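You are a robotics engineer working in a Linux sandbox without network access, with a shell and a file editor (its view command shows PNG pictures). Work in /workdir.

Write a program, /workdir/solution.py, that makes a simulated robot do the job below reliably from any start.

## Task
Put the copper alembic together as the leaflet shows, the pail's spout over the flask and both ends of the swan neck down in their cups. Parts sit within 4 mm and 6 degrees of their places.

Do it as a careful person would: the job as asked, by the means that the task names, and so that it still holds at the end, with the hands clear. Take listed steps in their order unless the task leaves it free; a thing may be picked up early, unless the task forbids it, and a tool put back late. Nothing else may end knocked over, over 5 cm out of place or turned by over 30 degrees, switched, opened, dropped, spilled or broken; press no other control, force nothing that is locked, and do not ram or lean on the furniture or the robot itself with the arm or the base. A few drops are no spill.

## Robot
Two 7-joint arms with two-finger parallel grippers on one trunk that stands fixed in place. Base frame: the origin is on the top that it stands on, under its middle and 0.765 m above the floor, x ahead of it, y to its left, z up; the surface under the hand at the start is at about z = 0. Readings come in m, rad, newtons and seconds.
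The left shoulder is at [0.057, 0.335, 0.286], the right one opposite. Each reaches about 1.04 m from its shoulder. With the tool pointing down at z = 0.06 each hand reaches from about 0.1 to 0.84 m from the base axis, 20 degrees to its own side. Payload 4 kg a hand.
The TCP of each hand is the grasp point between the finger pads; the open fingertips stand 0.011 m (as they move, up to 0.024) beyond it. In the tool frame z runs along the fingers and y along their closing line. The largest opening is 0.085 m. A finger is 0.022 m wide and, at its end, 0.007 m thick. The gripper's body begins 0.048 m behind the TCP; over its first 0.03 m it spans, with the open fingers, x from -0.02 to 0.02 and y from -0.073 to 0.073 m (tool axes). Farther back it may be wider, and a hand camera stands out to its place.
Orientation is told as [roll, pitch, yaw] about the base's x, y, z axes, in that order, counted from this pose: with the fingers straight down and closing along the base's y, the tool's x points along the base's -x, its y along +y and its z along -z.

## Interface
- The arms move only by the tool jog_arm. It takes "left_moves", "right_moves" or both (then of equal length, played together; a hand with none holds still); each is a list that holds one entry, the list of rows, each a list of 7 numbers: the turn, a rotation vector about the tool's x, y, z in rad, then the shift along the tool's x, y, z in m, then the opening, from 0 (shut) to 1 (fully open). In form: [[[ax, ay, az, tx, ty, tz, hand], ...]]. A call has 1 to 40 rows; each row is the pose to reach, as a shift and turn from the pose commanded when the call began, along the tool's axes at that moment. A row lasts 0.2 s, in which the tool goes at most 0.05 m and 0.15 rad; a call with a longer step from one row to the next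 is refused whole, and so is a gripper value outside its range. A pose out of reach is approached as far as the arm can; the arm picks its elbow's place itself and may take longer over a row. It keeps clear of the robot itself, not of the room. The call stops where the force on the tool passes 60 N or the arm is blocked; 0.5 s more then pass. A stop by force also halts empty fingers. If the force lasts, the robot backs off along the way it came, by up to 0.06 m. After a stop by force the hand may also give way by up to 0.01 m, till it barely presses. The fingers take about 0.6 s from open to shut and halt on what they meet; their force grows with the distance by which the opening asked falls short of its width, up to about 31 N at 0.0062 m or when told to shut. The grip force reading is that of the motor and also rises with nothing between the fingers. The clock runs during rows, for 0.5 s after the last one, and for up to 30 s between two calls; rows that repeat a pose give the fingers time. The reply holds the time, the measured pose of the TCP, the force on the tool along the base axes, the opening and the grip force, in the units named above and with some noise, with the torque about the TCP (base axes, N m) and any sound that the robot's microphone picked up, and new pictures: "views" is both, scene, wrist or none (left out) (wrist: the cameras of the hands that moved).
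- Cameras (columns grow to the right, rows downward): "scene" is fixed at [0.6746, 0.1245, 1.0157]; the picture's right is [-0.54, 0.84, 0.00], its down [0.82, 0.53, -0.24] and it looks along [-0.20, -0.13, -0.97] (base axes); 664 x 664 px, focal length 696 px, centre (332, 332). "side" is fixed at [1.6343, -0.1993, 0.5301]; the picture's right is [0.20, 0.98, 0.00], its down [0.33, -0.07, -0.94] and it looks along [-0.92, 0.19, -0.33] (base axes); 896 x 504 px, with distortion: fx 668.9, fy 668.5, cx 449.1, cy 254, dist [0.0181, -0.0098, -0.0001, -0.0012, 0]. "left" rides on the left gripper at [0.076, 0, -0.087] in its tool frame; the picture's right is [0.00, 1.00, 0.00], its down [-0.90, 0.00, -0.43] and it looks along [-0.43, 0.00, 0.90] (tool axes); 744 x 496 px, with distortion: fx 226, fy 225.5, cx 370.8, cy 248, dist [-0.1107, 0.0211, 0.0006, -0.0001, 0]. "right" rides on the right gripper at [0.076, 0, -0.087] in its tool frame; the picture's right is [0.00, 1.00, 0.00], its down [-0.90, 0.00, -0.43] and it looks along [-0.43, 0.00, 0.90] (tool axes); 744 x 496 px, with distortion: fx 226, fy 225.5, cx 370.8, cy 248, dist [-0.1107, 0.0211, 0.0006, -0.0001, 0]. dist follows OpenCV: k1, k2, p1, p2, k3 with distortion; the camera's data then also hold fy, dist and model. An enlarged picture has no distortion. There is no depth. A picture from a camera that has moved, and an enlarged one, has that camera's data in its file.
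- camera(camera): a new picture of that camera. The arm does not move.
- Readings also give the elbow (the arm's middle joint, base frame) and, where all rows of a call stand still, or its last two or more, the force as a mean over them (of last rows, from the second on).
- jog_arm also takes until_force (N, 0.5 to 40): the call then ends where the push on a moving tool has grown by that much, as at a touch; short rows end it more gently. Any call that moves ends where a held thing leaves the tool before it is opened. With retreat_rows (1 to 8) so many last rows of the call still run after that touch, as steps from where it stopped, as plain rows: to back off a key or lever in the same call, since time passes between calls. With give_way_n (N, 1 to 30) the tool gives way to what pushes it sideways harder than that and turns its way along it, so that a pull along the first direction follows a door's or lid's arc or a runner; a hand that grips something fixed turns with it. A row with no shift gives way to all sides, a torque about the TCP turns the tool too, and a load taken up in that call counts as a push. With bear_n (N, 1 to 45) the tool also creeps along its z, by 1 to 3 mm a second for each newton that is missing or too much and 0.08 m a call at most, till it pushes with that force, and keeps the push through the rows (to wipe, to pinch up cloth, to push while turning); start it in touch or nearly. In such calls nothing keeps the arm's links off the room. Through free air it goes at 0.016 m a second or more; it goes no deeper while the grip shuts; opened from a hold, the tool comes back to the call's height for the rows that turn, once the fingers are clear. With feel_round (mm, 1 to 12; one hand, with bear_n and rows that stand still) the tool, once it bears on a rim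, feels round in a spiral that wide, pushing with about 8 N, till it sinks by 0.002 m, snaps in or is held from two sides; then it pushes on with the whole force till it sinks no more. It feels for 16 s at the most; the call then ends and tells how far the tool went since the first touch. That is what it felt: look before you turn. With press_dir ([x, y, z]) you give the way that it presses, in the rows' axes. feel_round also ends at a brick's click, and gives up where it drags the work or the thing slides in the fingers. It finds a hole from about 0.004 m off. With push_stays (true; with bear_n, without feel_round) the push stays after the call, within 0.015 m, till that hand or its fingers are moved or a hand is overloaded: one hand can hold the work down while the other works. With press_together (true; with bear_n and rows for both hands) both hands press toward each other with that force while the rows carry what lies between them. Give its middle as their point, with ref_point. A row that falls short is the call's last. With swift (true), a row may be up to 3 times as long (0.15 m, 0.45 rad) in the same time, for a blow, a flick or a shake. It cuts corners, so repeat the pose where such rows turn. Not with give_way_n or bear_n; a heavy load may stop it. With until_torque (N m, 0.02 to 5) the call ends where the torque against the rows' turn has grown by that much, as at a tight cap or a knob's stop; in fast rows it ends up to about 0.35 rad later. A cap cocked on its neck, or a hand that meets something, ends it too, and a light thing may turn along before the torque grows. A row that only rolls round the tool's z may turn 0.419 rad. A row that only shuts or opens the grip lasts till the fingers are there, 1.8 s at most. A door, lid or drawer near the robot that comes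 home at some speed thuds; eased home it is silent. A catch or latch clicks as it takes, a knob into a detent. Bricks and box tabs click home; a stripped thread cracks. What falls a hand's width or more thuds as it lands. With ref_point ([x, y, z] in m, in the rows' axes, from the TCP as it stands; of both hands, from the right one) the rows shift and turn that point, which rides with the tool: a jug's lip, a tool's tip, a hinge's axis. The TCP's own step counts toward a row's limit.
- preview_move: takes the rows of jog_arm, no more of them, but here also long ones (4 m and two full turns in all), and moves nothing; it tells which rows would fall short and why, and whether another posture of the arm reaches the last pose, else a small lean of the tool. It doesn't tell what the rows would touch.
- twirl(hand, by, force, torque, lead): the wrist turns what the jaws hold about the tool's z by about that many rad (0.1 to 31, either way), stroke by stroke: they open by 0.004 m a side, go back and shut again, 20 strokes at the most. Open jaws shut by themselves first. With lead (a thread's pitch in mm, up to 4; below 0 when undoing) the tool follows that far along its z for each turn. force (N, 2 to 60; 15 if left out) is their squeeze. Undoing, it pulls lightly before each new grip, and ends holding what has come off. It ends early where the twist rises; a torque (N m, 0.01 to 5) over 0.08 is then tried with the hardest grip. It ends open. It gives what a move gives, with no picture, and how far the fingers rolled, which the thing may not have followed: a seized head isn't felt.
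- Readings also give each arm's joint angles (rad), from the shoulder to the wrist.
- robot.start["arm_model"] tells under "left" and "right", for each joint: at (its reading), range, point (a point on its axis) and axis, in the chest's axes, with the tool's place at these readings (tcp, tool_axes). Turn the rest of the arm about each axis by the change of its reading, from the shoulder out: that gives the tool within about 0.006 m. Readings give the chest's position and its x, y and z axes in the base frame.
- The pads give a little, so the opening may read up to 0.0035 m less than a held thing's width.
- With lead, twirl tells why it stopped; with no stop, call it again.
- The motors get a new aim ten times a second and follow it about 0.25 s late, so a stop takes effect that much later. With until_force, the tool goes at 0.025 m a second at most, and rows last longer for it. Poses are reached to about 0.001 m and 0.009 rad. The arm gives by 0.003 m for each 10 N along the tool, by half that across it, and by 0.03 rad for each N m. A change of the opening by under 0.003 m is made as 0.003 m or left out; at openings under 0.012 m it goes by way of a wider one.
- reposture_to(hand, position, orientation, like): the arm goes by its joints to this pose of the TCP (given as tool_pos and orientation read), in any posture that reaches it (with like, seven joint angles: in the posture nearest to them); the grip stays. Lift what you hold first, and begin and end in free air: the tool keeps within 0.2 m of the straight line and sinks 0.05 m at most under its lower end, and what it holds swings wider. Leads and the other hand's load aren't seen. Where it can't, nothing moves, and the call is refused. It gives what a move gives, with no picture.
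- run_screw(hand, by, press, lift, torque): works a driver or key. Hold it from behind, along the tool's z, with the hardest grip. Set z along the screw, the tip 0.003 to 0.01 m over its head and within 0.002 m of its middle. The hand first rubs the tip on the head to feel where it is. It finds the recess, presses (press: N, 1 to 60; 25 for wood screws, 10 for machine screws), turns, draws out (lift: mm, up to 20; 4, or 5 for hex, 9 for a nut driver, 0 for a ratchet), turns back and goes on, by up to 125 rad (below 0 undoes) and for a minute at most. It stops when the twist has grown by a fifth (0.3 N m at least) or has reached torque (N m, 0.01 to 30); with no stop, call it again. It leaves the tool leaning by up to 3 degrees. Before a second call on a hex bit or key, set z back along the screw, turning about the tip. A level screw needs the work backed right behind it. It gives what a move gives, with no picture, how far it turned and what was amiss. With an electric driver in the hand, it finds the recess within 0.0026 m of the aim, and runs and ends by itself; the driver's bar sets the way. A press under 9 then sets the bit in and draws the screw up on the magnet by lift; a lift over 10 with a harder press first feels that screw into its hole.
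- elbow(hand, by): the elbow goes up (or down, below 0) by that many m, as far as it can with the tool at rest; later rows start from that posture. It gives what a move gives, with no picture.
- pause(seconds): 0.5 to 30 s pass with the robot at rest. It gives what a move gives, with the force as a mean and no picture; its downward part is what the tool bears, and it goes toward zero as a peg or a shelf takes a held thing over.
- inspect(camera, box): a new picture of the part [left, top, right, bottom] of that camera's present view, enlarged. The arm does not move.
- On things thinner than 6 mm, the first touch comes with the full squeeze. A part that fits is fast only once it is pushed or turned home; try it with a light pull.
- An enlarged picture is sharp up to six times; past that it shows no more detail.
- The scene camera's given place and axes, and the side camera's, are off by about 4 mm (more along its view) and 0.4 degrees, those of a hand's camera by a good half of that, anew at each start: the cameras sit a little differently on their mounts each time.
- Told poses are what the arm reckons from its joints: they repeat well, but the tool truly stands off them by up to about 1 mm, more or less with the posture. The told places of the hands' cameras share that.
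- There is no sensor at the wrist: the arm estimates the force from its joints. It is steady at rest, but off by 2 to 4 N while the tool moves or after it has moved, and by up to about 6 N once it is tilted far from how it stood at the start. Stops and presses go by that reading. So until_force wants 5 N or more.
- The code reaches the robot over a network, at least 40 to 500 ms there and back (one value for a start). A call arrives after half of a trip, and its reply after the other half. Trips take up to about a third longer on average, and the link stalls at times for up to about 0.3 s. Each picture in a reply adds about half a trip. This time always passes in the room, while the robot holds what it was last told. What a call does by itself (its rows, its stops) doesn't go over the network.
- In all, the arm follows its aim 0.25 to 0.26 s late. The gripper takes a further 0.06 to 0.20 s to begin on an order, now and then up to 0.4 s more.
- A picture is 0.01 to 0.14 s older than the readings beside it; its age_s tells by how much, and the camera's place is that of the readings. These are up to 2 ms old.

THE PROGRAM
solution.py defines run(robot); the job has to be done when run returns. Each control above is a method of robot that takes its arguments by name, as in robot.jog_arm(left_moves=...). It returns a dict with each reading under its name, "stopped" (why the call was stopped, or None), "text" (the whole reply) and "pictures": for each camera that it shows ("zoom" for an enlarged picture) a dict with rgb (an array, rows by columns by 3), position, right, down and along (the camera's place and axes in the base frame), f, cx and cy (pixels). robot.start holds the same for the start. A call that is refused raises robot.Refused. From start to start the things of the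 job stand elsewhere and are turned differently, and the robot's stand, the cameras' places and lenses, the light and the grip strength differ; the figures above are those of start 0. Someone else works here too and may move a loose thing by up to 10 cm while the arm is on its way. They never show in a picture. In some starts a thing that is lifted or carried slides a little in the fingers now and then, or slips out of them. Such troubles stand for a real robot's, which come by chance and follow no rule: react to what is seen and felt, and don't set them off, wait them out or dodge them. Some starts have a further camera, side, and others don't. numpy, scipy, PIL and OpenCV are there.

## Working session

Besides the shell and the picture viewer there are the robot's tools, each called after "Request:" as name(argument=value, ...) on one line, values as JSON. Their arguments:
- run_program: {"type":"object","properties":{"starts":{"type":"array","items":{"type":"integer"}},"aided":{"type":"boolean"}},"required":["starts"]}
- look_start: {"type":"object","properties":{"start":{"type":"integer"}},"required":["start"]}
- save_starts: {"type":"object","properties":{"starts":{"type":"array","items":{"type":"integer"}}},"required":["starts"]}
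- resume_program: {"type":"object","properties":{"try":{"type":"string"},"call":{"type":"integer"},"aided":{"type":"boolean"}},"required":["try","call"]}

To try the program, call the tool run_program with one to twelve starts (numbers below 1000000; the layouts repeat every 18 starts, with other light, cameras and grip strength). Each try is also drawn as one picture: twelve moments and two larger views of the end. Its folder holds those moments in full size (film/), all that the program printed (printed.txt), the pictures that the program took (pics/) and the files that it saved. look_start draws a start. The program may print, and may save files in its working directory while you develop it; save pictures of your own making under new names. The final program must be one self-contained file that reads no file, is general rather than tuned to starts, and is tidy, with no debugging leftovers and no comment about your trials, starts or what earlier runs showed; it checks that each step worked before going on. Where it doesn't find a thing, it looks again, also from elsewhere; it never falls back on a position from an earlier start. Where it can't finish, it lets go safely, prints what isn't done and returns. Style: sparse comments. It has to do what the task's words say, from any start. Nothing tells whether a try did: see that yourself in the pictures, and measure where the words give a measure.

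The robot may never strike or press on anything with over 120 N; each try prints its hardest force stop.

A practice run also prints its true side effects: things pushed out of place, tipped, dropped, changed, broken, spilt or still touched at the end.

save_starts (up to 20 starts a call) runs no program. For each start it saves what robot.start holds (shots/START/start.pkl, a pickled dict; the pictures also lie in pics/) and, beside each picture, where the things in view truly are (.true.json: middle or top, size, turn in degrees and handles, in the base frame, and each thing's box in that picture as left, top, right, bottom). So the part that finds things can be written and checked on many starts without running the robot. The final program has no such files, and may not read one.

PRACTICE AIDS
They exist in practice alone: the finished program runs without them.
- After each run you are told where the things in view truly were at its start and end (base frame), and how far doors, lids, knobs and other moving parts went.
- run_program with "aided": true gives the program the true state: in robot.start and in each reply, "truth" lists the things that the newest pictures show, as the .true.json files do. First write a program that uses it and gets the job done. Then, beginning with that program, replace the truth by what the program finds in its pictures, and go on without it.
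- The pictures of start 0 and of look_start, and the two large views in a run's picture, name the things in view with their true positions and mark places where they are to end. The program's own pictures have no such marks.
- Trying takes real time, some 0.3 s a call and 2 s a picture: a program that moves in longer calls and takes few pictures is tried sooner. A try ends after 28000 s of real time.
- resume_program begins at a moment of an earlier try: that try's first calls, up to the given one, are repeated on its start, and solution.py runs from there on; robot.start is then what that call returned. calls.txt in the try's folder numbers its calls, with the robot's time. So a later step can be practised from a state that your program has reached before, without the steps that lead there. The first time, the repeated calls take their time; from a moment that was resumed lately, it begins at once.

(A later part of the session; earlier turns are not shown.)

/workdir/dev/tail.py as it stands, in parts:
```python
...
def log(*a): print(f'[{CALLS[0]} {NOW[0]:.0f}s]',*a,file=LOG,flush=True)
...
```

Request:
run_program(starts=[49,50,51,52,53,54], aided=true)

```text
start 49: the program ran to its end; ended at 1419 s after 510 calls; force stops 0; side effects: none; picture: runs/019_start49/film.png
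truly, at the start (base frame, m): alembic stand middle [0.486, 0.072, 0.049], turned 135.0 degrees; spirit burner middle [0.867, -0.009, 0.028], turned 134.0 degrees; onion helmet middle [0.643, -0.057, 0.042], turned 134.0 degrees; iron brazier ring middle [0.787, 0.067, 0.037], turned 134.0 degrees; lavender column middle [0.703, -0.145, 0.038], turned 134.0 degrees; copper boiler middle [0.786, -0.073, 0.052], turned 134.0 degrees; swan neck middle [0.31, 0.247, 0.075], turned 134.0 degrees; brass sieve middle [0.719, 0.175, 0.015], turned -87.0 degrees; cooling coil middle [0.483, 0.339, 0.061], turned 145.0 degrees; cooling pail middle [0.419, 0.427, 0.046], turned -155.0 degrees; blue glass flask middle [0.325, 0.366, 0.036], turned -166.0 degrees; flower bunch middle [0.606, -0.35, 0.254], turned 45.0 degrees; teapot lid middle [0.711, -0.69, 0.146], turned 45.0 degrees; flower jug middle [0.633, -0.352, 0.101], turned -5.0 degrees; alembic part tray middle [0.379, 0.355, 0.043], turned 134.0 degrees; teapot middle [0.715, -0.685, 0.074], turned 41.0 degrees
truly, at the end (base frame, m): alembic stand middle [0.486, 0.072, 0.049], turned 135.0 degrees; spirit burner middle [0.533, 0.024, 0.038], turned 74.0 degrees; onion helmet middle [0.536, 0.024, 0.229], turned 156.0 degrees; iron brazier ring middle [0.535, 0.025, 0.047], turned 136.0 degrees; lavender column middle [0.535, 0.024, 0.175], turned 179.0 degrees; copper boiler middle [0.535, 0.025, 0.111], turned -166.0 degrees; swan neck middle [0.42, 0.05, 0.024], turned 155.0 degrees; brass sieve middle [0.535, 0.025, 0.148], turned -101.0 degrees; cooling coil middle [0.455, 0.103, 0.147], turned 131.0 degrees; cooling pail middle [0.443, 0.114, 0.13], turned 134.0 degrees; blue glass flask middle [0.414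, 0.145, 0.046], turned -145.0 degrees; flower bunch middle [0.606, -0.35, 0.254], turned 45.0 degrees; alembic part tray middle [0.379, 0.355, 0.043], turned 134.0 degrees; alembic leaflet middle [0.327, -0.061, 0.133], turned 135.0 degrees
Setback: the left arm was stopped on its way.
Setback: the left arm was stopped on its way.
Setback: there is no room to handle the neck.
Setback: there is no room to handle the neck.
Setback: there is no room to handle the neck.
Setback: the neck is not where it was.
Not in place: neck.

start 50: the program ran to its end; ended at 2842 s after 844 calls; force stops 0; side effects: none; picture: runs/019_start50/film.png
truly, at the start (base frame, m): alembic stand middle [0.472, -0.087, 0.049], turned 138.0 degrees; spirit burner middle [0.867, -0.15, 0.028], turned 134.0 degrees; onion helmet middle [0.643, -0.199, 0.042], turned 134.0 degrees; iron brazier ring middle [0.622, -0.043, 0.029], turned -67.0 degrees; lavender column middle [0.703, -0.286, 0.038], turned 134.0 degrees; copper boiler middle [0.786, -0.214, 0.052], turned 134.0 degrees; swan neck middle [0.3, 0.092, 0.075], turned 136.0 degrees; brass sieve middle [0.701, 0.046, 0.015], turned -105.0 degrees; cooling coil middle [0.375, 0.124, 0.061], turned -70.0 degrees; cooling pail middle [0.437, 0.24, 0.046], turned 111.0 degrees; blue glass flask middle [0.294, 0.254, 0.036], turned 17.0 degrees; alembic leaflet middle [0.305, -0.239, 0.133], turned 128.0 degrees; alembic part tray middle [0.366, 0.203, 0.043], turned 136.0 degrees; flower bunch middle [0.606, -0.491, 0.254], turned 45.0 degrees; flower jug middle [0.633, -0.493, 0.101], turned -5.0 degrees
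truly, at the end (base frame, m): alembic stand middle [0.472, -0.087, 0.049], turned 138.0 degrees; spirit burner middle [0.523, -0.132, 0.038], turned 166.0 degrees; onion helmet middle [0.524, -0.132, 0.229], turned 136.0 degrees; iron brazier ring middle [0.524, -0.133, 0.047], turned -102.0 degrees; lavender column middle [0.524, -0.132, 0.175], turned 122.0 degrees; copper boiler middle [0.524, -0.132, 0.111], turned 137.0 degrees; swan neck middle [0.483, -0.096, 0.251], turned 138.0 degrees; brass sieve middle [0.523, -0.133, 0.148], turned -103.0 degrees; cooling coil middle [0.44, -0.057, 0.147], turned 133.0 degrees; cooling pail middle [0.428, -0.046, 0.13], turned 137.0 degrees; blue glass flask middle [0.398, -0.019, 0.046], turned 79.0 degrees; alembic leaflet middle [0.303, -0.241, 0.133], turned 128.0 degrees; flower bunch middle [0.606, -0.491, 0.254], turned 45.0 degrees; alembic part tray middle [0.366, 0.203, 0.043], turned 136.0 degrees
Setback: the left arm was stopped on its way.
Setback: the left arm was stopped on its way.
Setback: the left arm was stopped on its way.
Setback: the neck is not to be seen.
Setback: the neck is not where it was.
Setback: there is no room to handle the neck.
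The alembic is put together.

start 51: the program ran to its end; ended at 1019 s after 381 calls; force stops 0; side effects: none; picture: runs/019_start51/film.png
truly, at the start (base frame, m): alembic stand middle [0.482, -0.069, 0.049], turned 137.0 degrees; spirit burner middle [0.636, -0.057, 0.02], turned 82.0 degrees; onion helmet middle [0.643, -0.199, 0.042], turned 134.0 degrees; iron brazier ring middle [0.703, 0.018, 0.029], turned -150.0 degrees; lavender column middle [0.703, -0.286, 0.038], turned 134.0 degrees; copper boiler middle [0.786, -0.214, 0.052], turned 134.0 degrees; swan neck middle [0.31, 0.105, 0.075], turned 134.0 degrees; brass sieve middle [0.715, -0.129, 0.023], turned 134.0 degrees; cooling coil middle [0.395, 0.142, 0.061], turned -36.0 degrees; cooling pail middle [0.446, 0.278, 0.046], turned 143.0 degrees; blue glass flask middle [0.294, 0.264, 0.036], turned -99.0 degrees; alembic leaflet middle [0.31, -0.254, 0.133], turned 142.0 degrees; flower bunch middle [0.606, -0.491, 0.254], turned 45.0 degrees; flower jug middle [0.633, -0.493, 0.101], turned -5.0 degrees; alembic part tray middle [0.379, 0.213, 0.043], turned 134.0 degrees; alembic part tray middle [0.76, -0.183, 0.007], turned 134.0 degrees
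truly, at the end (base frame, m): alembic stand middle [0.482, -0.069, 0.049], turned 137.0 degrees; spirit burner middle [0.532, -0.115, 0.038], turned 84.0 degrees; onion helmet middle [0.532, -0.116, 0.229], turned 135.0 degrees; iron brazier ring middle [0.532, -0.116, 0.047], turned -163.0 degrees; lavender column middle [0.532, -0.115, 0.175], turned 121.0 degrees; copper boiler middle [0.532, -0.115, 0.111], turned 136.0 degrees; swan neck middle [0.491, -0.078, 0.251], turned 138.0 degrees; brass sieve middle [0.532, -0.115, 0.148], turned 132.0 degrees; cooling coil middle [0.449, -0.04, 0.147], turned 139.0 degrees; cooling pail middle [0.438, -0.028, 0.13], turned 138.0 degrees; blue glass flask middle [0.407, 0.0, 0.046], turned -25.0 degrees; alembic leaflet middle [0.31, -0.254, 0.133], turned 142.0 degrees; alembic part tray middle [0.379, 0.214, 0.043], turned 134.0 degrees; flower bunch middle [0.606, -0.491, 0.254], turned 45.0 degrees
Setback: the left arm was stopped on its way.
Setback: the left arm was stopped on its way.
The alembic is put together.

start 52: the program ran to its end; ended at 1007 s after 367 calls; force stops 0; side effects: none; picture: runs/019_start52/film.png
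truly, at the start (base frame, m): alembic stand middle [0.499, -0.049, 0.049], turned 134.0 degrees; spirit burner middle [0.733, 0.055, 0.02], turned -178.0 degrees; onion helmet middle [0.678, -0.163, 0.042], turned 134.0 degrees; iron brazier ring middle [0.88, -0.085, 0.037], turned -124.0 degrees; lavender column middle [0.754, -0.257, 0.038], turned 67.0 degrees; copper boiler middle [0.821, -0.179, 0.052], turned 134.0 degrees; swan neck middle [0.345, 0.141, 0.075], turned 134.0 degrees; brass sieve middle [0.656, -0.007, 0.015], turned -57.0 degrees; cooling coil middle [0.44, 0.185, 0.061], turned -137.0 degrees; cooling pail middle [0.429, 0.345, 0.046], turned -107.0 degrees; blue glass flask middle [0.334, 0.264, 0.036], turned 110.0 degrees; alembic part tray middle [0.414, 0.249, 0.043], turned 134.0 degrees; flower bunch middle [0.641, -0.456, 0.254], turned 45.0 degrees; flower jug middle [0.668, -0.458, 0.101], turned -5.0 degrees; teapot lid middle [0.746, -0.796, 0.146], turned 45.0 degrees
truly, at the end (base frame, m): alembic stand middle [0.499, -0.049, 0.049], turned 134.0 degrees; spirit burner middle [0.547, -0.099, 0.038], turned -180.0 degrees; onion helmet middle [0.547, -0.098, 0.229], turned 128.0 degrees; iron brazier ring middle [0.546, -0.098, 0.047], turned -167.0 degrees; lavender column middle [0.546, -0.098, 0.175], turned 66.0 degrees; copper boiler middle [0.546, -0.098, 0.111], turned 148.0 degrees; swan neck middle [0.509, -0.058, 0.251], turned 134.0 degrees; brass sieve middle [0.546, -0.098, 0.148], turned -67.0 degrees; cooling coil middle [0.47, -0.018, 0.147], turned 136.0 degrees; cooling pail middle [0.458, -0.007, 0.13], turned 134.0 degrees; blue glass flask middle [0.428, 0.024, 0.046], turned 110.0 degrees; alembic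 leaflet middle [0.359, -0.21, 0.133], turned 133.0 degrees; alembic part tray middle [0.414, 0.249, 0.043], turned 134.0 degrees; flower bunch middle [0.641, -0.456, 0.254], turned 45.0 degrees
Setback: the left arm was stopped on its way.
The alembic is put together.

start 53: the program ran to its end; ended at 2347 s after 643 calls; force stops 0; side effects: none; picture: runs/019_start53/film.png
truly, at the start (base frame, m): alembic stand middle [0.453, -0.036, 0.049], turned 132.0 degrees; spirit burner middle [0.832, -0.115, 0.028], turned 134.0 degrees; onion helmet middle [0.608, -0.163, 0.042], turned 134.0 degrees; iron brazier ring middle [0.716, -0.053, 0.037], turned -25.0 degrees; lavender column middle [0.668, -0.251, 0.038], turned 134.0 degrees; copper boiler middle [0.75, -0.179, 0.052], turned 134.0 degrees; swan neck middle [0.261, 0.128, 0.075], turned 134.0 degrees; brass sieve middle [0.7, 0.077, 0.015], turned 13.0 degrees; cooling coil middle [0.406, 0.226, 0.061], turned -40.0 degrees; cooling pail middle [0.316, 0.341, 0.046], turned 131.0 degrees; blue glass flask middle [0.444, 0.286, 0.036], turned -1.0 degrees; alembic leaflet middle [0.258, -0.225, 0.133], turned 139.0 degrees; alembic part tray middle [0.33, 0.237, 0.043], turned 134.0 degrees; flower bunch middle [0.57, -0.456, 0.254], turned 45.0 degrees; alembic part tray middle [0.725, -0.148, 0.007], turned 134.0 degrees; flower jug middle [0.598, -0.458, 0.101], turned -5.0 degrees
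truly, at the end (base frame, m): alembic stand middle [0.453, -0.036, 0.049], turned 132.0 degrees; spirit burner middle [0.499, -0.086, 0.038], turned 117.0 degrees; onion helmet middle [0.347, -0.361, 0.028], turned -102.0 degrees; iron brazier ring middle [0.499, -0.085, 0.047], turned -48.0 degrees; lavender column middle [0.499, -0.084, 0.175], turned 131.0 degrees; copper boiler middle [0.499, -0.084, 0.111], turned 141.0 degrees; swan neck middle [0.261, 0.128, 0.075], turned 134.0 degrees; brass sieve middle [0.499, -0.083, 0.148], turned 14.0 degrees; cooling coil middle [0.406, 0.226, 0.061], turned -40.0 degrees; cooling pail middle [0.316, 0.341, 0.046], turned 131.0 degrees; blue glass flask middle [0.444, 0.286, 0.036], turned -1.0 degrees; alembic leaflet middle [0.258, -0.225, 0.133], turned 138.0 degrees; flower bunch middle [0.57, -0.456, 0.254], turned 45.0 degrees; alembic part tray middle [0.33, 0.237, 0.043], turned 134.0 degrees
truly, parts that move: giftbox right inner wall turns from 90 (shut) to 0 (open) degrees: 0 at the start, 0 to 0 on the way, 0 at the end
Setback: the right arm was stopped on its way.
Setback: the right arm was stopped on its way.
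Setback: the helmet is not where it was.
Setback: there is no room to handle the helmet.
Setback: the helmet is not where it was.
Setback: there is no room to handle the helmet.
Not in place: helmet, flask, pail, coil, neck.

start 54: the program ran to its end; ended at 3315 s after 1000 calls; force stops 0; side effects: none; picture: runs/019_start54/film.png
truly, at the start (base frame, m): alembic stand middle [0.459, -0.029, 0.049], turned 134.0 degrees; spirit burner middle [0.832, -0.115, 0.028], turned 134.0 degrees; onion helmet middle [0.608, -0.163, 0.042], turned 134.0 degrees; iron brazier ring middle [0.607, 0.017, 0.029], turned -163.0 degrees; lavender column middle [0.668, -0.251, 0.038], turned 134.0 degrees; copper boiler middle [0.75, -0.179, 0.052], turned 134.0 degrees; swan neck middle [0.274, 0.141, 0.075], turned 134.0 degrees; brass sieve middle [0.702, 0.076, 0.015], turned -84.0 degrees; cooling coil middle [0.338, 0.187, 0.061], turned 111.0 degrees; cooling pail middle [0.418, 0.312, 0.046], turned 152.0 degrees; blue glass flask middle [0.292, 0.291, 0.036], turned -31.0 degrees; flower bunch middle [0.57, -0.456, 0.254], turned 45.0 degrees; alembic leaflet middle [0.279, -0.218, 0.133], turned 137.0 degrees; flower jug middle [0.598, -0.458, 0.101], turned -5.0 degrees; alembic part tray middle [0.344, 0.249, 0.043], turned 134.0 degrees; alembic part tray middle [0.725, -0.148, 0.007], turned 134.0 degrees
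truly, at the end (base frame, m): alembic stand middle [0.459, -0.029, 0.049], turned 134.0 degrees; spirit burner middle [0.506, -0.079, 0.038], turned 132.0 degrees; onion helmet middle [0.608, -0.161, 0.042], turned 134.0 degrees; iron brazier ring middle [0.506, -0.078, 0.047], turned 177.0 degrees; lavender column middle [0.584, -0.34, 0.03], turned -139.0 degrees; copper boiler middle [0.507, -0.078, 0.111], turned 137.0 degrees; swan neck middle [0.274, 0.141, 0.075], turned 134.0 degrees; brass sieve middle [0.506, -0.078, 0.148], turned 25.0 degrees; cooling coil middle [0.338, 0.187, 0.061], turned 111.0 degrees; cooling pail middle [0.412, 0.311, 0.046], turned 148.0 degrees; blue glass flask middle [0.292, 0.291, 0.036], turned -31.0 degrees; alembic leaflet middle [0.279, -0.218, 0.133], turned 137.0 degrees; flower bunch middle [0.576, -0.458, 0.254], turned 24.0 degrees; alembic part tray middle [0.344, 0.249, 0.043], turned 134.0 degrees
Setback: the right arm was stopped on its way.
Setback: the right arm was stopped on its way.
Setback: there is no room to handle the burner.
Setback: there is no room to handle the burner.
Setback: the left arm was stopped on its way.
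Setback: the right arm was stopped on its way.
Setback: the left arm was stopped on its way.
Setback: the right arm was stopped on its way.
Setback: the column is not to be seen.
Setback: the column is not where it was.
Setback: the column does not go in.
Setback: the column is not to be seen.
Not in place: column, helmet, flask, pail, coil, neck.
```

```bash
cd /workdir; cat > dev/show.sh <<'E'
#!/bin/bash
# brief log: troubles, slides, searches and weak evidence
for r in "$@"; do echo "== $r"; sed 's/  */ /g; s/\[ /[/g; s/\. / /g; s/\.\]/]/g' /workdir/runs/$r/log.txt | cut -c1-170 | awk '
/straighten|calib|PLAN .* cost|look cpu|stopped on its way|^.* END / {next}
/SEARCH/ { if ($0 ~ /MISS| E[0-9][0-9]|NOLEAD/) { n=split($0,a,"|"); s=""; for(i=1;i<=n;i++) if (a[i] ~ /MISS| E[0-9][0-9]|NOLEAD/) s=s" "a[i]; print "SEARCH" s }; next }
/guarded True/ {next}
/the force on the tool changed/ {next}
/ see | hand | sits / { if ($0 ~ / e0\.[0-7]| e-|SLID|None|False/) print; next }
{print}'; done
E
dev/show.sh 019_start49 019_start50 019_start51 019_start52
```

```text
== 019_start49
SEARCH seco 139 MISS
SEARCH coil 89 MISS
[61 173s] STUDY coil False e0.44 s0.83 at [534 25 53] lean 4 guess off 2 | truth err [51 -314 -8] tilt 0 cpu 5
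[68 188s] STUDY coil False e0.27 s0.91 at [417 -24 36] lean 89 guess off 4 | truth err [-66 -363 -25] tilt 0 cpu 4
[82 235s] STUDY coil False e0.29 s0.66 at [331 56 59] lean 31 guess off 20 | truth err [-152 -283 -2] tilt 0 cpu 4
[259 594s] !! jog_arm stopped in row 7 (left hand): the held thing left the tool; the commanded pose is now the measured one [] at [0.4768, 0.3216, 0.1586] rows 23
[259 594s] jog short left [250.7 9.1] joints [0.19, 0.43, 0.24, 1.84, -0.13, 0.89, 0.38] goal [402 132 305] rows 23
SEARCH [281 631s] SEARCH 1.0 coil 93 MISS
[287 669s] STUDY coil False e0.26 s0.91 at [413 -18 38] lean 88 guess off 6 | truth err [-67 -348 -23] tilt 0 cpu 4
[293 682s] STUDY coil False e0.26 s0.98 at [372 95 32] lean 90 guess off 43 | truth err [-108 -235 -29] tilt 0 cpu 4
[302 712s] STUDY coil False e0.37 s0.65 at [410 145 49] lean 14 guess off 62 | truth err [-70 -185 -12] tilt 0 cpu 5
[323 766s] STUDY coil True e0.74 s1.00 at [481 331 62] lean 1 guess off 2 | truth err [1 1 1] tilt 0 cpu 5
[335 792s] hand e1.27 s0.95 shift [0.3 0 1.9] turn [0.1 -1.4 -0 ] w 19.7 SLID
[349 827s] STUDY neck True e1.10 s1.00 at [310 247 74] lean 1 guess off 2 | truth err [-0 -0 -1] tilt 0 cpu 11
[357 854s] !! jog_arm None ['heard: thud'] at [0.4474, 0.08, 0.3322] rows 22
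[357 854s] DROP neck row 19 of 26 tcp [447 80 332]
[357 854s] jog short left [26.3 0.2] joints [0.51, 0.37, -0.09, 1.32, 0.04, 1.46, 0.16] goal [461 63 347] rows 26
SEARCH [376 887s] SEARCH 1.0 neck 77 MISS E44 cpu 11
[386 950s] STUDY neck False e0.64 s1.00 at [422 52 30] lean 106 guess off 52 | truth err [2 2 6] tilt 114 cpu 10
[396 992s] STUDY neck True e0.67 s0.74 at [424 63 25] lean 87 guess off 10 | truth err [4 13 1] tilt 114 cpu 10
[404 1024s] STUDY neck True e0.73 s1.00 at [427 -0 60] lean 19 guess off 73 | truth err [7 -50 36] tilt 114 cpu 10
[404 1024s] PLAN neck none cpu 0.1
[404 1024s] TROUBLE in detour : there is no room to handle the neck
SEARCH [420 1066s] SEARCH 1.0 neck 107 E67 cpu 11
[427 1090s] STUDY neck True e1.34 s0.16 at [291 48 25] lean 109 guess off 87 | truth err [-129 -2 1] tilt 114 cpu 10
[427 1090s] PLAN neck none cpu 0.1
[427 1090s] TROUBLE in detour : there is no room to handle the neck
SEARCH [447 1148s] SEARCH 1.0 neck 67 MISS E39 cpu 11
[457 1208s] STUDY neck True e0.70 s0.93 at [424 49 17] lean 99 guess off 97 | truth err [4 -1 -7] tilt 114 cpu 9
[465 1238s] STUDY neck True e0.71 s0.84 at [424 49 15] lean 99 guess off 2 | truth err [4 -1 -9] tilt 114 cpu 10
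[465 1238s] PLAN neck none cpu 0.1
[465 1238s] TROUBLE in detour : there is no room to handle the neck
SEARCH [480 1281s] SEARCH 1.0 neck 81 MISS E35 cpu 11
[491 1340s] STUDY neck True e0.76 s0.74 at [425 61 19] lean 78 guess off 8 | truth err [5 11 -5] tilt 114 cpu 10
[500 1376s] STUDY neck True e1.30 s1.00 at [431 -6 45] lean 18 guess off 72 | truth err [11 -56 21] tilt 114 cpu 10
[500 1376s] PLAN neck right [435 10 103] w10 head 135->-44 tilt -1->10 FALLEN cpu 0.1
[505 1406s] TROUBLE in believe : the neck is not where it was
== 019_start50
[191 422s] !! jog_arm None ['heard: thud'] at [0.4191, 0.1111, 0.2084] rows 15
[191 422s] DROP pail row 12 of 26 tcp [419 111 208]
[191 422s] jog short left [142.9 14.5] joints [0.79, 0.37, 0.34, 1.76, -0.14, 1.03, -0.09] goal [388 -28 195] rows 26
[228 528s] STUDY pail True e1.41 s1.00 at [418 166 46] lean 0 guess off 1 | truth err [0 -0 -0] tilt 0 cpu 5
[257 593s] !! jog_arm None ['heard: thud'] at [0.4378, 0.0369, 0.269] rows 24
[257 593s] DROP coil row 21 of 37 tcp [438 37 269]
[257 593s] jog short left [63.8 48.8] joints [0.39, 0.47, -0.43, 1.42, 0.2, 1.3, 0.42] goal [470 -5 305] rows 37
SEARCH [287 659s] SEARCH 1.0 coil 53 MISS E21
[298 722s] STUDY coil False e0.58 s1.00 at [529 83 25] lean 88 guess off 7 | truth err [-1 0 -1] tilt 90 cpu 5
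[307 754s] STUDY coil False e0.58 s1.00 at [530 83 25] lean 89 guess off 54 | truth err [-0 0 -1] tilt 90 cpu 5
[315 784s] REFUSED reposture_to it found no way there; nothing moved
[319 799s] STUDY coil False e0.42 s0.70 at [394 -16 48] lean 14 guess off 55 | truth err [-136 -99 22] tilt 90 cpu 5
SEARCH [330 822s] SEARCH 0.85 coil 53 MISS E34 cpu 5
[338 868s] STUDY coil False e0.64 s1.00 at [529 83 24] lean 90 guess off 6 | truth err [-1 -0 -2] tilt 90 cpu 5
[347 900s] STUDY coil False e0.61 s1.00 at [530 83 25] lean 89 guess off 54 | truth err [-0 0 -1] tilt 90 cpu 5
[358 959s] STUDY coil False e0.22 s1.00 at [776 -473 30] lean 74 guess off 68 | truth err [246 -556 4] tilt 90 cpu 5
SEARCH [374 1006s] SEARCH 0.75 coil 54 MISS E33 cpu 7
[385 1066s] STUDY coil True e0.68 s1.00 at [529 82 24] lean 88 guess off 6 | truth err [-1 -1 -2] tilt 90 cpu 5
[394 1099s] STUDY coil True e0.68 s1.00 at [530 83 24] lean 89 guess off 1 | truth err [-0 0 -2] tilt 90 cpu 5
[394 1099s] SHIFT coil left [524 81 33] w51 head 22->-38 tilt -40->49 FALLEN cpu 1.4 [871 -176 8] lean 0
[418 1164s] STUDY coil True e0.77 s1.00 at [874 -175 60] lean 1 guess off 3 | truth err [2 -0 -1] tilt 0 cpu 5
[448 1248s] STUDY neck True e0.93 s1.00 at [300 92 74] lean 1 guess off 1 | truth err [0 0 -1] tilt 0 cpu 10
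[455 1273s] !! jog_arm None ['heard: thud'] at [0.42, -0.0909, 0.3476] rows 24
[455 1273s] DROP neck row 21 of 25 tcp [420 -91 348]
[455 1273s] jog short left [1.4 0.3] joints [0.83, 0.46, -0.09, 1.15, 0.08, 1.36, -0.21] goal [420 -92 348] rows 25
SEARCH [483 1336s] SEARCH 1.0 neck 85 MISS E47 cpu 10
[493 1398s] STUDY neck False e0.48 s0.34 at [388 117 6] lean 88 guess off 148 | truth err [4 223 -10] tilt 99 cpu 9
[501 1428s] STUDY neck False e0.48 s0.26 at [536 -141 11] lean 91 guess off 109 | truth err [152 -35 -5] tilt 99 cpu 10
[514 1490s] STUDY neck False e0.53 s1.00 at [859 -393 40] lean 10 guess off 102 | truth err [475 -287 24] tilt 99 cpu 10
SEARCH [529 1534s] SEARCH 0.85 neck 61 MISS E48 cpu 11
[541 1612s] STUDY neck False e0.47 s1.00 at [760 -415 45] lean 30 guess off 54 | truth err [376 -309 29] tilt 99 cpu 10
[550 1651s] STUDY neck False e0.41 s1.00 at [354 541 60] lean 1 guess off 60 | truth err [-30 647 44] tilt 99 cpu 11
[562 1709s] STUDY neck False e0.51 s0.62 at [746 -298 8] lean 91 guess off 109 | truth err [362 -192 -8] tilt 99 cpu 10
SEARCH [577 1758s] SEARCH 0.75 neck 56 MISS E215 cpu 13
[587 1828s] STUDY neck False e0.48 s1.00 at [780 -301 63] lean 19 guess off 69 | truth err [396 -195 47] tilt 99 cpu 10
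[598 1878s] STUDY neck False e0.49 s0.57 at [731 -299 6] lean 86 guess off 85 | truth err [347 -193 -10] tilt 99 cpu 11
[608 1924s] STUDY neck False e0.59 s1.00 at [762 -411 45] lean 30 guess off 65 | truth err [378 -305 29] tilt 99 cpu 10
[608 1924s] TROUBLE in mount : the neck is not to be seen
SEARCH [628 1984s] SEARCH 1.0 neck 58 MISS E517 cpu 11
[642 2067s] STUDY neck False e0.53 s0.30 at [742 -290 6] lean 88 guess off 105 | truth err [358 -184 -10] tilt 99 cpu 11
[652 2115s] STUDY neck False e0.60 s0.40 at [745 -297 -0] lean 90 guess off 104 | truth err [361 -191 -16] tilt 99 cpu 10
[661 2156s] STUDY neck True e0.76 s0.26 at [427 164 4] lean 90 guess off 112 | truth err [43 270 -12] tilt 99 cpu 10
[670 2194s] STUDY neck False e0.57 s0.66 at [428 164 7] lean 86 guess off 2 | truth err [44 270 -9] tilt 99 cpu 10
[670 2194s] TROUBLE in mount : the neck is not where it was
SEARCH [692 2266s] SEARCH 1.0 neck 59 MISS E77 cpu 11
[702 2328s] STUDY neck False e0.51 s0.82 at [433 103 75] lean 16 guess off 116 | truth err [49 209 59] tilt 99 cpu 10
[711 2368s] STUDY neck False e0.46 s0.36 at [504 -101 9] lean 86 guess off 113 | truth err [120 5 -7] tilt 99 cpu 10
[720 2407s] STUDY neck False e0.43 s0.53 at [363 90 22] lean 113 guess off 116 | truth err [-21 196 6] tilt 99 cpu 11
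SEARCH [733 2449s] SEARCH 0.85 neck 69 MISS E55 cpu 13
[741 2501s] REFUSED reposture_to it found no way there; nothing moved
[745 2516s] STUDY neck True e0.88 s0.99 at [383 -104 16] lean 101 guess off 39 | truth err [-1 2 0] tilt 99 cpu 11
[755 2556s] STUDY neck True e1.04 s0.98 at [385 -104 15] lean 101 guess off 2 | truth err [1 2 -1] tilt 99 cpu 10
[755 2556s] PLAN neck none cpu 0.1
[755 2556s] TROUBLE in detour : there is no room to handle the neck
SEARCH [774 2615s] SEARCH 1.0 neck 90 MISS E34 cpu 11
[784 2678s] STUDY neck True e0.66 s0.81 at [382 -98 14] lean 95 guess off 81 | truth err [-2 8 -2] tilt 99 cpu 10
[791 2704s] REFUSED reposture_to it found no way there; nothing moved
[795 2718s] STUDY neck True e0.83 s1.00 at [384 -106 15] lean 101 guess off 8 | truth err [-0 0 -1] tilt 99 cpu 10
[795 2718s] PLAN neck none cpu 0.2
[795 2718s] DETOUR
[795 2718s] SHIFT neck left [342 -65 44] w10 head -118->-28 tilt -5->-5 FALLEN cpu 1.3 [351 304 8] lean 101
[818 2783s] STUDY neck True e1.14 s1.00 at [351 302 18] lean 99 guess off 7 | truth err [-1 0 0] tilt 96 cpu 11
[818 2783s] PLAN neck left [318 256 35] w10 head -28->-136 tilt -45->54 FALLEN cpu 0.3
[820 2798s] see take neck : neck e0.78 s0.86 shift [-0.7 0.3 0 ] vs truth [-56 29.1 26.4] yaw -0
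[829 2817s] hand e1.15 s0.83 shift [1.4 -0.4 -3.6] turn [-0 -0.8 -0.1] w 10.4 SLID
[832 2821s] hand e1.10 s0.97 shift [0.9 0.4 0.9] turn [-0.1 1.1 0.2] w 10.4 SLID
== 019_start51
[231 510s] STUDY neck True e1.17 s1.00 at [310 105 74] lean 0 guess off 1 | truth err [1 0 -1] tilt 0 cpu 10
[239 537s] !! jog_arm None ['heard: thud, thud'] at [0.4562, -0.0212, 0.3426] rows 22
[239 537s] DROP neck row 19 of 24 tcp [456 -21 343]
[239 537s] jog short left [8.2 0.3] joints [0.74, 0.54, 0.02, 1.02, -0.01, 1.59, 0.03] goal [461 -25 348] rows 24
SEARCH [267 600s] SEARCH 1.0 neck 64 MISS E188 cpu 11
[277 665s] STUDY neck True e0.86 s1.00 at [501 30 15] lean 98 guess off 6 | truth err [-2 -2 -1] tilt 100 cpu 10
[286 702s] STUDY neck True e0.97 s1.00 at [503 31 16] lean 99 guess off 2 | truth err [0 -1 0] tilt 100 cpu 10
[286 702s] PLAN neck none cpu 0.2
[286 702s] DETOUR
[286 702s] SHIFT neck left [449 66 45] w10 head 43->-47 tilt -14->-14 FALLEN cpu 1.6 [386 323 8] lean 99
[294 731s] !! jog_arm stopped in row 4 (left hand): the held thing left the tool; the commanded pose is now the measured one [] at [0.4497, 0.0681, 0.0785] rows 29
[294 731s] jog short left [308.9 90.1] joints [0.33, 0.61, -0.04, 1.98, -0.77, 0.5, -0.46] goal [423 376 77] rows 29
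SEARCH [319 789s] SEARCH 1.0 neck 72 MISS E203 cpu 11
[327 847s] STUDY neck True e0.84 s0.98 at [503 27 15] lean 98 guess off 6 | truth err [-1 -2 -1] tilt 100 cpu 11
[336 885s] STUDY neck True e0.93 s1.00 at [505 28 17] lean 100 guess off 2 | truth err [1 -1 1] tilt 100 cpu 11
[336 885s] PLAN neck none cpu 0.2
[336 885s] DETOUR
[336 885s] SHIFT neck left [454 56 44] w10 head 45->-45 tilt -5->-5 FALLEN cpu 1.6 [386 323 8] lean 100
[358 957s] STUDY neck True e1.09 s1.00 at [388 324 18] lean 96 guess off 6 | truth err [-0 1 0] tilt 94 cpu 13
[358 957s] PLAN neck right [419 364 39] w10 head -32->65 tilt -43->51 FALLEN cpu 0.6
[370 1000s] hand e0.74 s0.99 shift [0.4 0 0.6] turn [0.1 0.6 0 ] w 10.4 
[373 1004s] hand e0.68 s0.99 shift [-0.4 -0 -0.2] turn [0.2 0.1 -0.1] w 10.4 
== 019_start52
[70 203s] guarded False err [0.4 -2 5.2] F [-2.4 3.6 5.9] lag [-0.6 -1.4 2.8]
[193 477s] guarded False err [-0.1 0.3 2.4] F [-1.6 0.8 2 ] lag [-0.1 0.1 -2.9]
[248 597s] STUDY neck True e1.04 s1.00 at [346 139 73] lean 1 guess off 2 | truth err [1 -2 -2] tilt 0 cpu 10
[255 622s] DROP neck row 9 of 25 tcp [395 90 234]
[255 622s] jog short left [196.2 0.8] joints [0.78, 0.32, 0.2, 1.72, -0.06, 1.12, 0.25] goal [507 -23 348] rows 25
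SEARCH [277 672s] SEARCH 1.0 neck 70 MISS E147 cpu 11
[287 738s] STUDY neck True e0.91 s1.00 at [421 110 22] lean 92 guess off 3 | truth err [-2 -2 1] tilt 91 cpu 10
[297 781s] STUDY neck True e0.98 s1.00 at [422 111 21] lean 91 guess off 1 | truth err [-1 -1 -0] tilt 91 cpu 10
[297 781s] PLAN neck none cpu 0.1
[297 781s] DETOUR
[297 781s] SHIFT neck left [399 163 37] w10 head 12->-78 tilt -25->-25 FALLEN cpu 2.8 [382 317 8] lean 91
[320 861s] STUDY neck True e0.94 s1.00 at [382 316 16] lean 91 guess off 5 | truth err [0 0 1] tilt 93 cpu 14
[320 861s] PLAN neck none cpu 0.5
[320 861s] DETOUR
[320 861s] SHIFT neck left [432 353 37] w10 head 103->103 tilt -25->-25 FALLEN cpu 4.9 [342 277 8] lean 91
[331 901s] hand e0.98 s0.62 shift [0.7 0.2 -1.1] turn [0.1 1 -0.1] w 10.5 SLID
[333 904s] guarded False err [0.4 -1.5 4.2] F [-2.5 1.4 1.9] lag [1.1 -0.7 0.3]
[344 935s] STUDY neck True e1.01 s1.00 at [343 275 16] lean 94 guess off 2 | truth err [1 -0 1] tilt 93 cpu 12
[344 935s] PLAN neck right [298 222 35] w10 head -77->45 tilt -45->49 FALLEN cpu 0.4
[356 986s] hand e1.05 s0.94 shift [0.9 -0 -3.2] turn [0.1 0.4 -0 ] w 10.5 SLID
```

```bash
cd /workdir; dev/show.sh 019_start53 019_start54 | grep -v "jog short\|thud" | cut -c1-150
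```

```text
== 019_start53
[81 222s] !! jog_arm stopped in row 5 (right hand): the held thing left the tool; the commanded pose is now the measured one [] at [0.7137, -0.054, 0.
[114 328s] STUDY brazier True e0.66 s1.00 at [716 -54 37] lean 0 guess off 1 | truth err [-1 0 0] tilt 0 cpu 3
[198 529s] DROP helmet row 17 of 25 tcp [488 -126 306]
SEARCH [220 582s] SEARCH 1.0 helm 62 MISS E580
[231 648s] STUDY helmet False e0.47 s1.00 at [424 -130 25] lean 107 guess off 55 | truth err [77 231 -3] tilt 119 cpu 3
[244 699s] STUDY helmet False e0.28 s0.82 at [479 -127 44] lean 19 guess off 86 | truth err [132 234 16] tilt 119 cpu 3
[254 737s] STUDY helmet False e0.30 s1.00 at [495 567 31] lean 158 guess off 28 | truth err [148 928 3] tilt 119 cpu 3
SEARCH [265 764s] SEARCH 0.85 helm 39 MISS E818 cpu 3
[275 818s] STUDY helmet False e0.26 s0.68 at [217 -97 54] lean 65 guess off 85 | truth err [-130 264 26] tilt 119 cpu 3
[285 859s] STUDY helmet False e0.32 s1.00 at [495 567 32] lean 156 guess off 28 | truth err [148 928 4] tilt 119 cpu 3
[298 920s] STUDY helmet False e0.28 s0.85 at [790 -367 47] lean 145 guess off 58 | truth err [443 -6 19] tilt 119 cpu 3
SEARCH [314 969s] SEARCH 0.75 helm 44 MISS E878 cpu 4
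[330 1048s] STUDY helmet True e0.67 s0.47 at [229 -132 26] lean 131 guess off 58 | truth err [-118 229 -2] tilt 119 cpu 3
[336 1068s] STUDY helmet False e0.58 s0.33 at [226 -134 29] lean 123 guess off 4 | truth err [-121 227 1] tilt 119 cpu 3
[336 1068s] TROUBLE in mount : the helmet is not where it was
SEARCH [349 1096s] SEARCH 1.0 helm 69 MISS E586
[360 1161s] STUDY helmet False e0.29 s1.00 at [594 -266 36] lean 80 guess off 9 | truth err [247 95 8] tilt 119 cpu 3
[370 1200s] STUDY helmet False e0.42 s1.00 at [417 566 20] lean 159 guess off 76 | truth err [70 927 -8] tilt 119 cpu 6
[378 1229s] STUDY helmet False e0.28 s1.00 at [940 100 53] lean 157 guess off 60 | truth err [593 461 25] tilt 119 cpu 3
SEARCH [391 1267s] SEARCH 0.85 helm 46 MISS E878 cpu 2
[400 1317s] STUDY helmet False e0.36 s0.78 at [210 -80 55] lean 15 guess off 77 | truth err [-137 281 27] tilt 119 cpu 3
[409 1352s] STUDY helmet False e0.43 s1.00 at [364 579 27] lean 153 guess off 76 | truth err [17 940 -1] tilt 119 cpu 6
[423 1408s] STUDY helmet False e0.64 s0.44 at [228 -133 25] lean 129 guess off 66 | truth err [-119 228 -3] tilt 119 cpu 3
SEARCH [438 1451s] SEARCH 0.75 helm 46 MISS E874 cpu 4
[453 1520s] STUDY helmet True e0.98 s0.27 at [226 -135 27] lean 119 guess off 73 | truth err [-121 226 -1] tilt 119 cpu 3
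[460 1536s] STUDY helmet True e0.95 s0.35 at [226 -135 29] lean 107 guess off 2 | truth err [-121 226 1] tilt 119 cpu 3
[460 1536s] PLAN helmet none cpu 1.9
[460 1536s] TROUBLE in detour : there is no room to handle the helmet
SEARCH [477 1611s] SEARCH 1.0 helm 95 MISS E587
[493 1696s] STUDY helmet True e0.67 s0.47 at [229 -132 26] lean 130 guess off 65 | truth err [-118 229 -2] tilt 119 cpu 3
[499 1716s] STUDY helmet False e0.60 s0.37 at [227 -131 46] lean 45 guess off 20 | truth err [-120 230 18] tilt 119 cpu 3
[499 1716s] TROUBLE in mount : the helmet is not where it was
SEARCH [517 1764s] SEARCH 1.0 helm 72 MISS E599
[525 1815s] STUDY helmet False e0.30 s1.00 at [493 564 32] lean 155 guess off 28 | truth err [146 925 4] tilt 119 cpu 3
[534 1846s] STUDY helmet False e0.26 s1.00 at [534 368 39] lean 160 guess off 42 | truth err [187 729 11] tilt 119 cpu 3
[545 1903s] STUDY helmet False e0.27 s1.00 at [797 -376 61] lean 28 guess off 31 | truth err [450 -15 33] tilt 119 cpu 3
SEARCH [557 1935s] SEARCH 0.85 helm 49 MISS E775 cpu 3
[565 1981s] STUDY helmet False e0.30 s1.00 at [493 565 31] lean 156 guess off 28 | truth err [146 926 3] tilt 119 cpu 3
[576 2037s] STUDY helmet False e0.31 s1.00 at [797 -372 29] lean 147 guess off 33 | truth err [450 -11 1] tilt 119 cpu 3
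[586 2076s] STUDY helmet False e0.24 s0.64 at [221 -100 52] lean 64 guess off 84 | truth err [-126 261 24] tilt 119 cpu 3
SEARCH [599 2114s] SEARCH 0.75 helm 44 MISS E878 cpu 4
[614 2193s] STUDY helmet False e0.39 s1.00 at [769 -401 38] lean 58 guess off 51 | truth err [422 -40 10] tilt 119 cpu 3
[628 2253s] STUDY helmet True e0.70 s0.36 at [157 -60 22] lean 93 guess off 42 | truth err [-190 301 -6] tilt 119 cpu 3
[641 2308s] STUDY helmet True e0.68 s0.39 at [157 -60 26] lean 94 guess off 4 | truth err [-190 301 -2] tilt 119 cpu 3
[641 2308s] PLAN helmet none cpu 2.1
[641 2308s] TROUBLE in detour : there is no room to handle the helmet
== 019_start54
[60 171s] DROP burner row 10 of 33 tcp [766 -119 149]
[112 333s] STUDY burner True e0.96 s1.00 at [793 -117 26] lean 1 guess off 1 | truth err [-0 1 -2] tilt 0 cpu 2
[112 333s] PLAN burner none cpu 0.1
[112 333s] DETOUR
[112 333s] SHIFT boiler right [747 -179 99] w56 head 15->30 tilt 10->10 cost cpu 0.5 [548 180 0] lean 0
[112 333s] DETOUR
[112 333s] SHIFT boiler right [747 -179 99] w56 head 15->30 tilt 10->10 cost cpu 0.5 [548 180 0] lean 0
[120 350s] !! jog_arm stopped in row 6 (right hand): the held thing left the tool; the commanded pose is now the measured one [] at [0.7471, -0.1776, 
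[163 484s] STUDY burner True e1.04 s1.00 at [792 -117 11] lean 175 guess off 17 | truth err [-1 1 -17] tilt 0 cpu 2
[163 484s] PLAN burner none cpu 1.7
[163 484s] TROUBLE in detour : there is no room to handle the burner
[213 681s] STUDY burner True e1.06 s1.00 at [791 -117 11] lean 175 guess off 17 | truth err [-2 1 -17] tilt 0 cpu 2
[213 681s] PLAN burner none cpu 2.0
[213 681s] TROUBLE in detour : there is no room to handle the burner
[265 880s] STUDY burner True e1.13 s1.00 at [793 -117 28] lean 0 guess off 1 | truth err [-0 1 -0] tilt 0 cpu 2
[274 905s] hand e1.29 s1.00 shift [-0.1 0 0.5] turn [-0.1 1.1 -0 ] w 39.9 SLID
[295 949s] DROP brazier row 11 of 21 tcp [494 -72 136]
[330 1049s] DROP boiler row 9 of 29 tcp [680 -169 182]
[368 1164s] STUDY boiler True e0.96 s1.00 at [719 -180 52] lean 0 guess off 1 | truth err [0 1 -0] tilt 0 cpu 4
[377 1187s] hand e1.44 s0.93 shift [-0.4 0 2.2] turn [-0 0.4 -0 ] w 56.1 SLID
[395 1225s] MOVED brass sieve [0.702, 0.076, 0.015] -84.0 -> [0.702, 0.073, 0.015] -84.0 0
[396 1230s] DROP sieve row 17 of 29 tcp [526 -28 217]
[425 1323s] STUDY sieve True e1.27 s1.00 at [546 54 14] lean 0 guess off 1 | truth err [0 1 -1] tilt 0 cpu 2
[453 1390s] DROP column row 11 of 21 tcp [566 -174 196]
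SEARCH [474 1437s] SEARCH 1.0 colu 62 MISS E762
[483 1492s] STUDY column False e0.35 s1.00 at [581 343 42] lean 71 guess off 47 | truth err [-3 683 12] tilt 180 cpu 3
[492 1521s] STUDY column False e0.42 s1.00 at [488 278 31] lean 93 guess off 83 | truth err [-96 618 1] tilt 180 cpu 5
[505 1570s] STUDY column False e0.44 s0.61 at [199 -56 26] lean 90 guess off 45 | truth err [-385 284 -4] tilt 180 cpu 3
SEARCH [516 1594s] SEARCH 0.85 colu 55 MISS E811 cpu 2
[529 1655s] STUDY column False e0.45 s0.66 at [224 -80 46] lean 91 guess off 31 | truth err [-360 260 16] tilt 180 cpu 3
[539 1702s] STUDY column False e0.39 s1.00 at [238 7 27] lean 90 guess off 21 | truth err [-346 347 -3] tilt 180 cpu 4
[548 1736s] STUDY column False e0.33 s1.00 at [492 562 28] lean 16 guess off 40 | truth err [-92 902 -2] tilt 180 cpu 3
SEARCH [562 1770s] SEARCH 0.75 colu 54 MISS E804 cpu 2
[571 1817s] STUDY column False e0.49 s1.00 at [250 -6 26] lean 92 guess off 30 | truth err [-334 334 -4] tilt 180 cpu 3
[585 1867s] STUDY column False e0.48 s0.56 at [204 -56 34] lean 81 guess off 38 | truth err [-380 284 4] tilt 180 cpu 3
[600 1938s] MOVED flower bunch [0.57, -0.456, 0.254] 45.0 -> [0.576, -0.458, 0.254] 24.0 0
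[601 1938s] STUDY column False e0.62 s1.00 at [583 -339 23] lean 4 guess off 38 | truth err [-1 1 -7] tilt 180 cpu 5
[601 1938s] TROUBLE in mount : the column is not to be seen
SEARCH [618 1979s] SEARCH 1.0 colu 75 MISS E582
[625 2023s] STUDY column False e0.62 s0.61 at [269 -121 23] lean 87 guess off 32 | truth err [-315 219 -7] tilt 180 cpu 3
[635 2056s] STUDY column False e0.63 s1.00 at [282 -49 33] lean 78 guess off 34 | truth err [-302 291 3] tilt 180 cpu 3
[646 2096s] STUDY column False e0.46 s1.00 at [287 -46 26] lean 86 guess off 31 | truth err [-297 294 -4] tilt 180 cpu 3
SEARCH [658 2127s] SEARCH 0.85 colu 57 MISS E873 cpu 2
[669 2182s] REFUSED reposture_to it found no way there; nothing moved
[670 2182s] STUDY column False e0.62 s1.00 at [583 -340 22] lean 5 guess off 14 | truth err [-1 -0 -8] tilt 180 cpu 3
[680 2224s] STUDY column False e0.47 s1.00 at [388 532 30] lean 75 guess off 41 | truth err [-196 872 -0] tilt 180 cpu 4
[688 2252s] STUDY column False e0.57 s1.00 at [344 564 29] lean 90 guess off 69 | truth err [-240 904 -1] tilt 180 cpu 6
SEARCH [703 2288s] SEARCH 0.75 colu 54 MISS E813 cpu 2
[713 2338s] REFUSED reposture_to it found no way there; nothing moved
[714 2338s] STUDY column True e0.67 s1.00 at [585 -339 22] lean 2 guess off 20 | truth err [1 1 -8] tilt 180 cpu 3
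[726 2389s] REFUSED reposture_to it found no way there; nothing moved
[727 2389s] STUDY column False e0.61 s1.00 at [583 -339 21] lean 3 guess off 2 | truth err [-1 1 -9] tilt 180 cpu 3
[727 2389s] TROUBLE in mount : the column is not where it was
SEARCH [747 2448s] SEARCH 1.0 colu 70 MISS E190
[757 2507s] STUDY column False e0.61 s1.00 at [376 533 28] lean 87 guess off 27 | truth err [-208 873 -2] tilt 180 cpu 6
[770 2558s] STUDY column False e0.47 s0.64 at [228 -79 30] lean 94 guess off 52 | truth err [-356 261 -0] tilt 180 cpu 3
[779 2592s] STUDY column False e0.34 s0.92 at [738 330 53] lean 12 guess off 67 | truth err [154 670 23] tilt 180 cpu 3
SEARCH [793 2628s] SEARCH 0.85 colu 56 MISS E746 cpu 2
[805 2686s] STUDY column False e0.62 s0.62 at [312 -159 28] lean 91 guess off 78 | truth err [-272 181 -2] tilt 180 cpu 3
[813 2716s] STUDY column True e0.88 s0.75 at [431 305 52] lean 0 guess off 24 | truth err [-153 645 22] tilt 180 cpu 5
[822 2745s] STUDY column True e1.00 s1.00 at [431 304 57] lean 3 guess off 4 | truth err [-153 644 27] tilt 180 cpu 7
[829 2770s] MOVED cooling pail [0.417, 0.312, 0.046] 152.0 -> [0.439, -0.102, 0.196] 151.0 3
[830 2770s] hand e1.09 s1.00 shift [-0.5 0.1 2.9] turn [-0.1 3.2 0 ] w 57.5 SLID
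[831 2773s] MOVED cooling pail [0.439, -0.102, 0.196] 151.0 -> [0.491, -0.071, 0.2] 151.0 0
[833 2774s] hand e1.13 s0.96 shift [-3.1 -0 -6.6] turn [-0 0.6 0 ] w 56.7 SLID
[835 2778s] guarded False err [0.2 -0.3 8.3] F [-1.1 -0.6 0.7] lag [0.8 -1.4 2.6]
[836 2778s] hand e0.77 s0.89 shift [-1.8 -0.1 -9.1] turn [-0 2.6 0 ] w 56.7 SLID
[838 2783s] guarded False err [0.1 0.3 17.2] F [-2.1 -0.8 1.2] lag [-1.1 1 1.6]
[839 2783s] hand e0.73 s0.99 shift [0 0 -0.3] turn [0 -0.3 -0 ] w 56.7 
[840 2785s] MOVED cooling pail [0.491, -0.071, 0.2] 145.0 -> [0.492, -0.071, 0.218] 145.0 2
[841 2788s] MOVED cooling pail [0.492, -0.071, 0.218] 145.0 -> [0.44, -0.1, 0.258] 145.0 2
[842 2788s] hand e0.74 s0.99 shift [-0.2 0 0.3] turn [0 -1.1 -0 ] w 56.7 SLID
[843 2791s] MOVED cooling pail [0.44, -0.1, 0.258] 145.0 -> [0.491, -0.071, 0.218] 145.0 1
[844 2792s] MOVED cooling pail [0.491, -0.071, 0.218] 145.0 -> [0.491, -0.071, 0.202] 145.0 1
[845 2792s] hand e0.79 s0.99 shift [0.1 -0 -0.2] turn [0.1 -0.1 -0 ] w 56.7 
[847 2796s] guarded False err [1.3 -0.1 17.3] F [-1.6 -0.1 1.1] lag [1 -0.1 2.6]
[848 2796s] hand e0.78 s0.99 shift [0.1 -0 -0.1] turn [0 0 -0] w 56.7 
[850 2801s] guarded False err [-0.6 -0.8 17.2] F [-2.2 -0.5 1 ] lag [-1.4 -0.5 1.8]
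[851 2801s] hand e0.77 s0.99 shift [0 -0 -0.1] turn [0 -0 -0] w 56.7 
[852 2803s] MOVED cooling pail [0.49, -0.072, 0.2] 145.0 -> [0.491, -0.071, 0.218] 145.0 1
[852 2803s] TROUBLE in put : the column does not go in
[854 2812s] MOVED cooling pail [0.491, -0.071, 0.218] 145.0 -> [0.417, 0.313, 0.119] 146.0 3
[855 2817s] MOVED cooling pail [0.417, 0.313, 0.119] 146.0 -> [0.417, 0.314, 0.067] 146.0 3
[856 2818s] MOVED cooling pail [0.417, 0.314, 0.067] 146.0 -> [0.412, 0.311, 0.046] 148.0 0
SEARCH [877 2867s] SEARCH 1.0 colu 74 MISS E577
[890 2938s] STUDY column False e0.48 s0.61 at [271 -123 24] lean 89 guess off 38 | truth err [-313 217 -6] tilt 180 cpu 3
[899 2969s] STUDY column False e0.46 s1.00 at [556 347 34] lean 87 guess off 24 | truth err [-28 687 4] tilt 180 cpu 4
[908 2998s] STUDY column False e0.36 s1.00 at [657 300 43] lean 22 guess off 49 | truth err [73 640 13] tilt 180 cpu 3
SEARCH [919 3025s] SEARCH 0.85 colu 56 MISS E564 cpu 2
[926 3058s] STUDY column False e0.34 s1.00 at [922 168 54] lean 19 guess off 54 | truth err [338 508 24] tilt 180 cpu 3
[938 3106s] STUDY column False e0.57 s0.63 at [313 -160 27] lean 89 guess off 71 | truth err [-271 180 -3] tilt 180 cpu 3
[947 3132s] STUDY column False e0.35 s0.78 at [889 28 35] lean 4 guess off 62 | truth err [305 368 5] tilt 180 cpu 3
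SEARCH [963 3180s] SEARCH 0.75 colu 53 MISS E903 cpu 2
[965 3200s] REFUSED reposture_to it found no way there; nothing moved
[975 3237s] STUDY column False e0.40 s0.63 at [213 -66 28] lean 93 guess off 40 | truth err [-371 274 -2] tilt 180 cpu 3
[984 3262s] STUDY column False e0.46 s1.00 at [294 -65 38] lean 76 guess off 25 | truth err [-290 275 8] tilt 180 cpu 3
[994 3305s] STUDY column False e0.55 s1.00 at [270 60 31] lean 92 guess off 45 | truth err [-314 400 1] tilt 180 cpu 3
[994 3305s] TROUBLE in mount : the column is not to be seen
```

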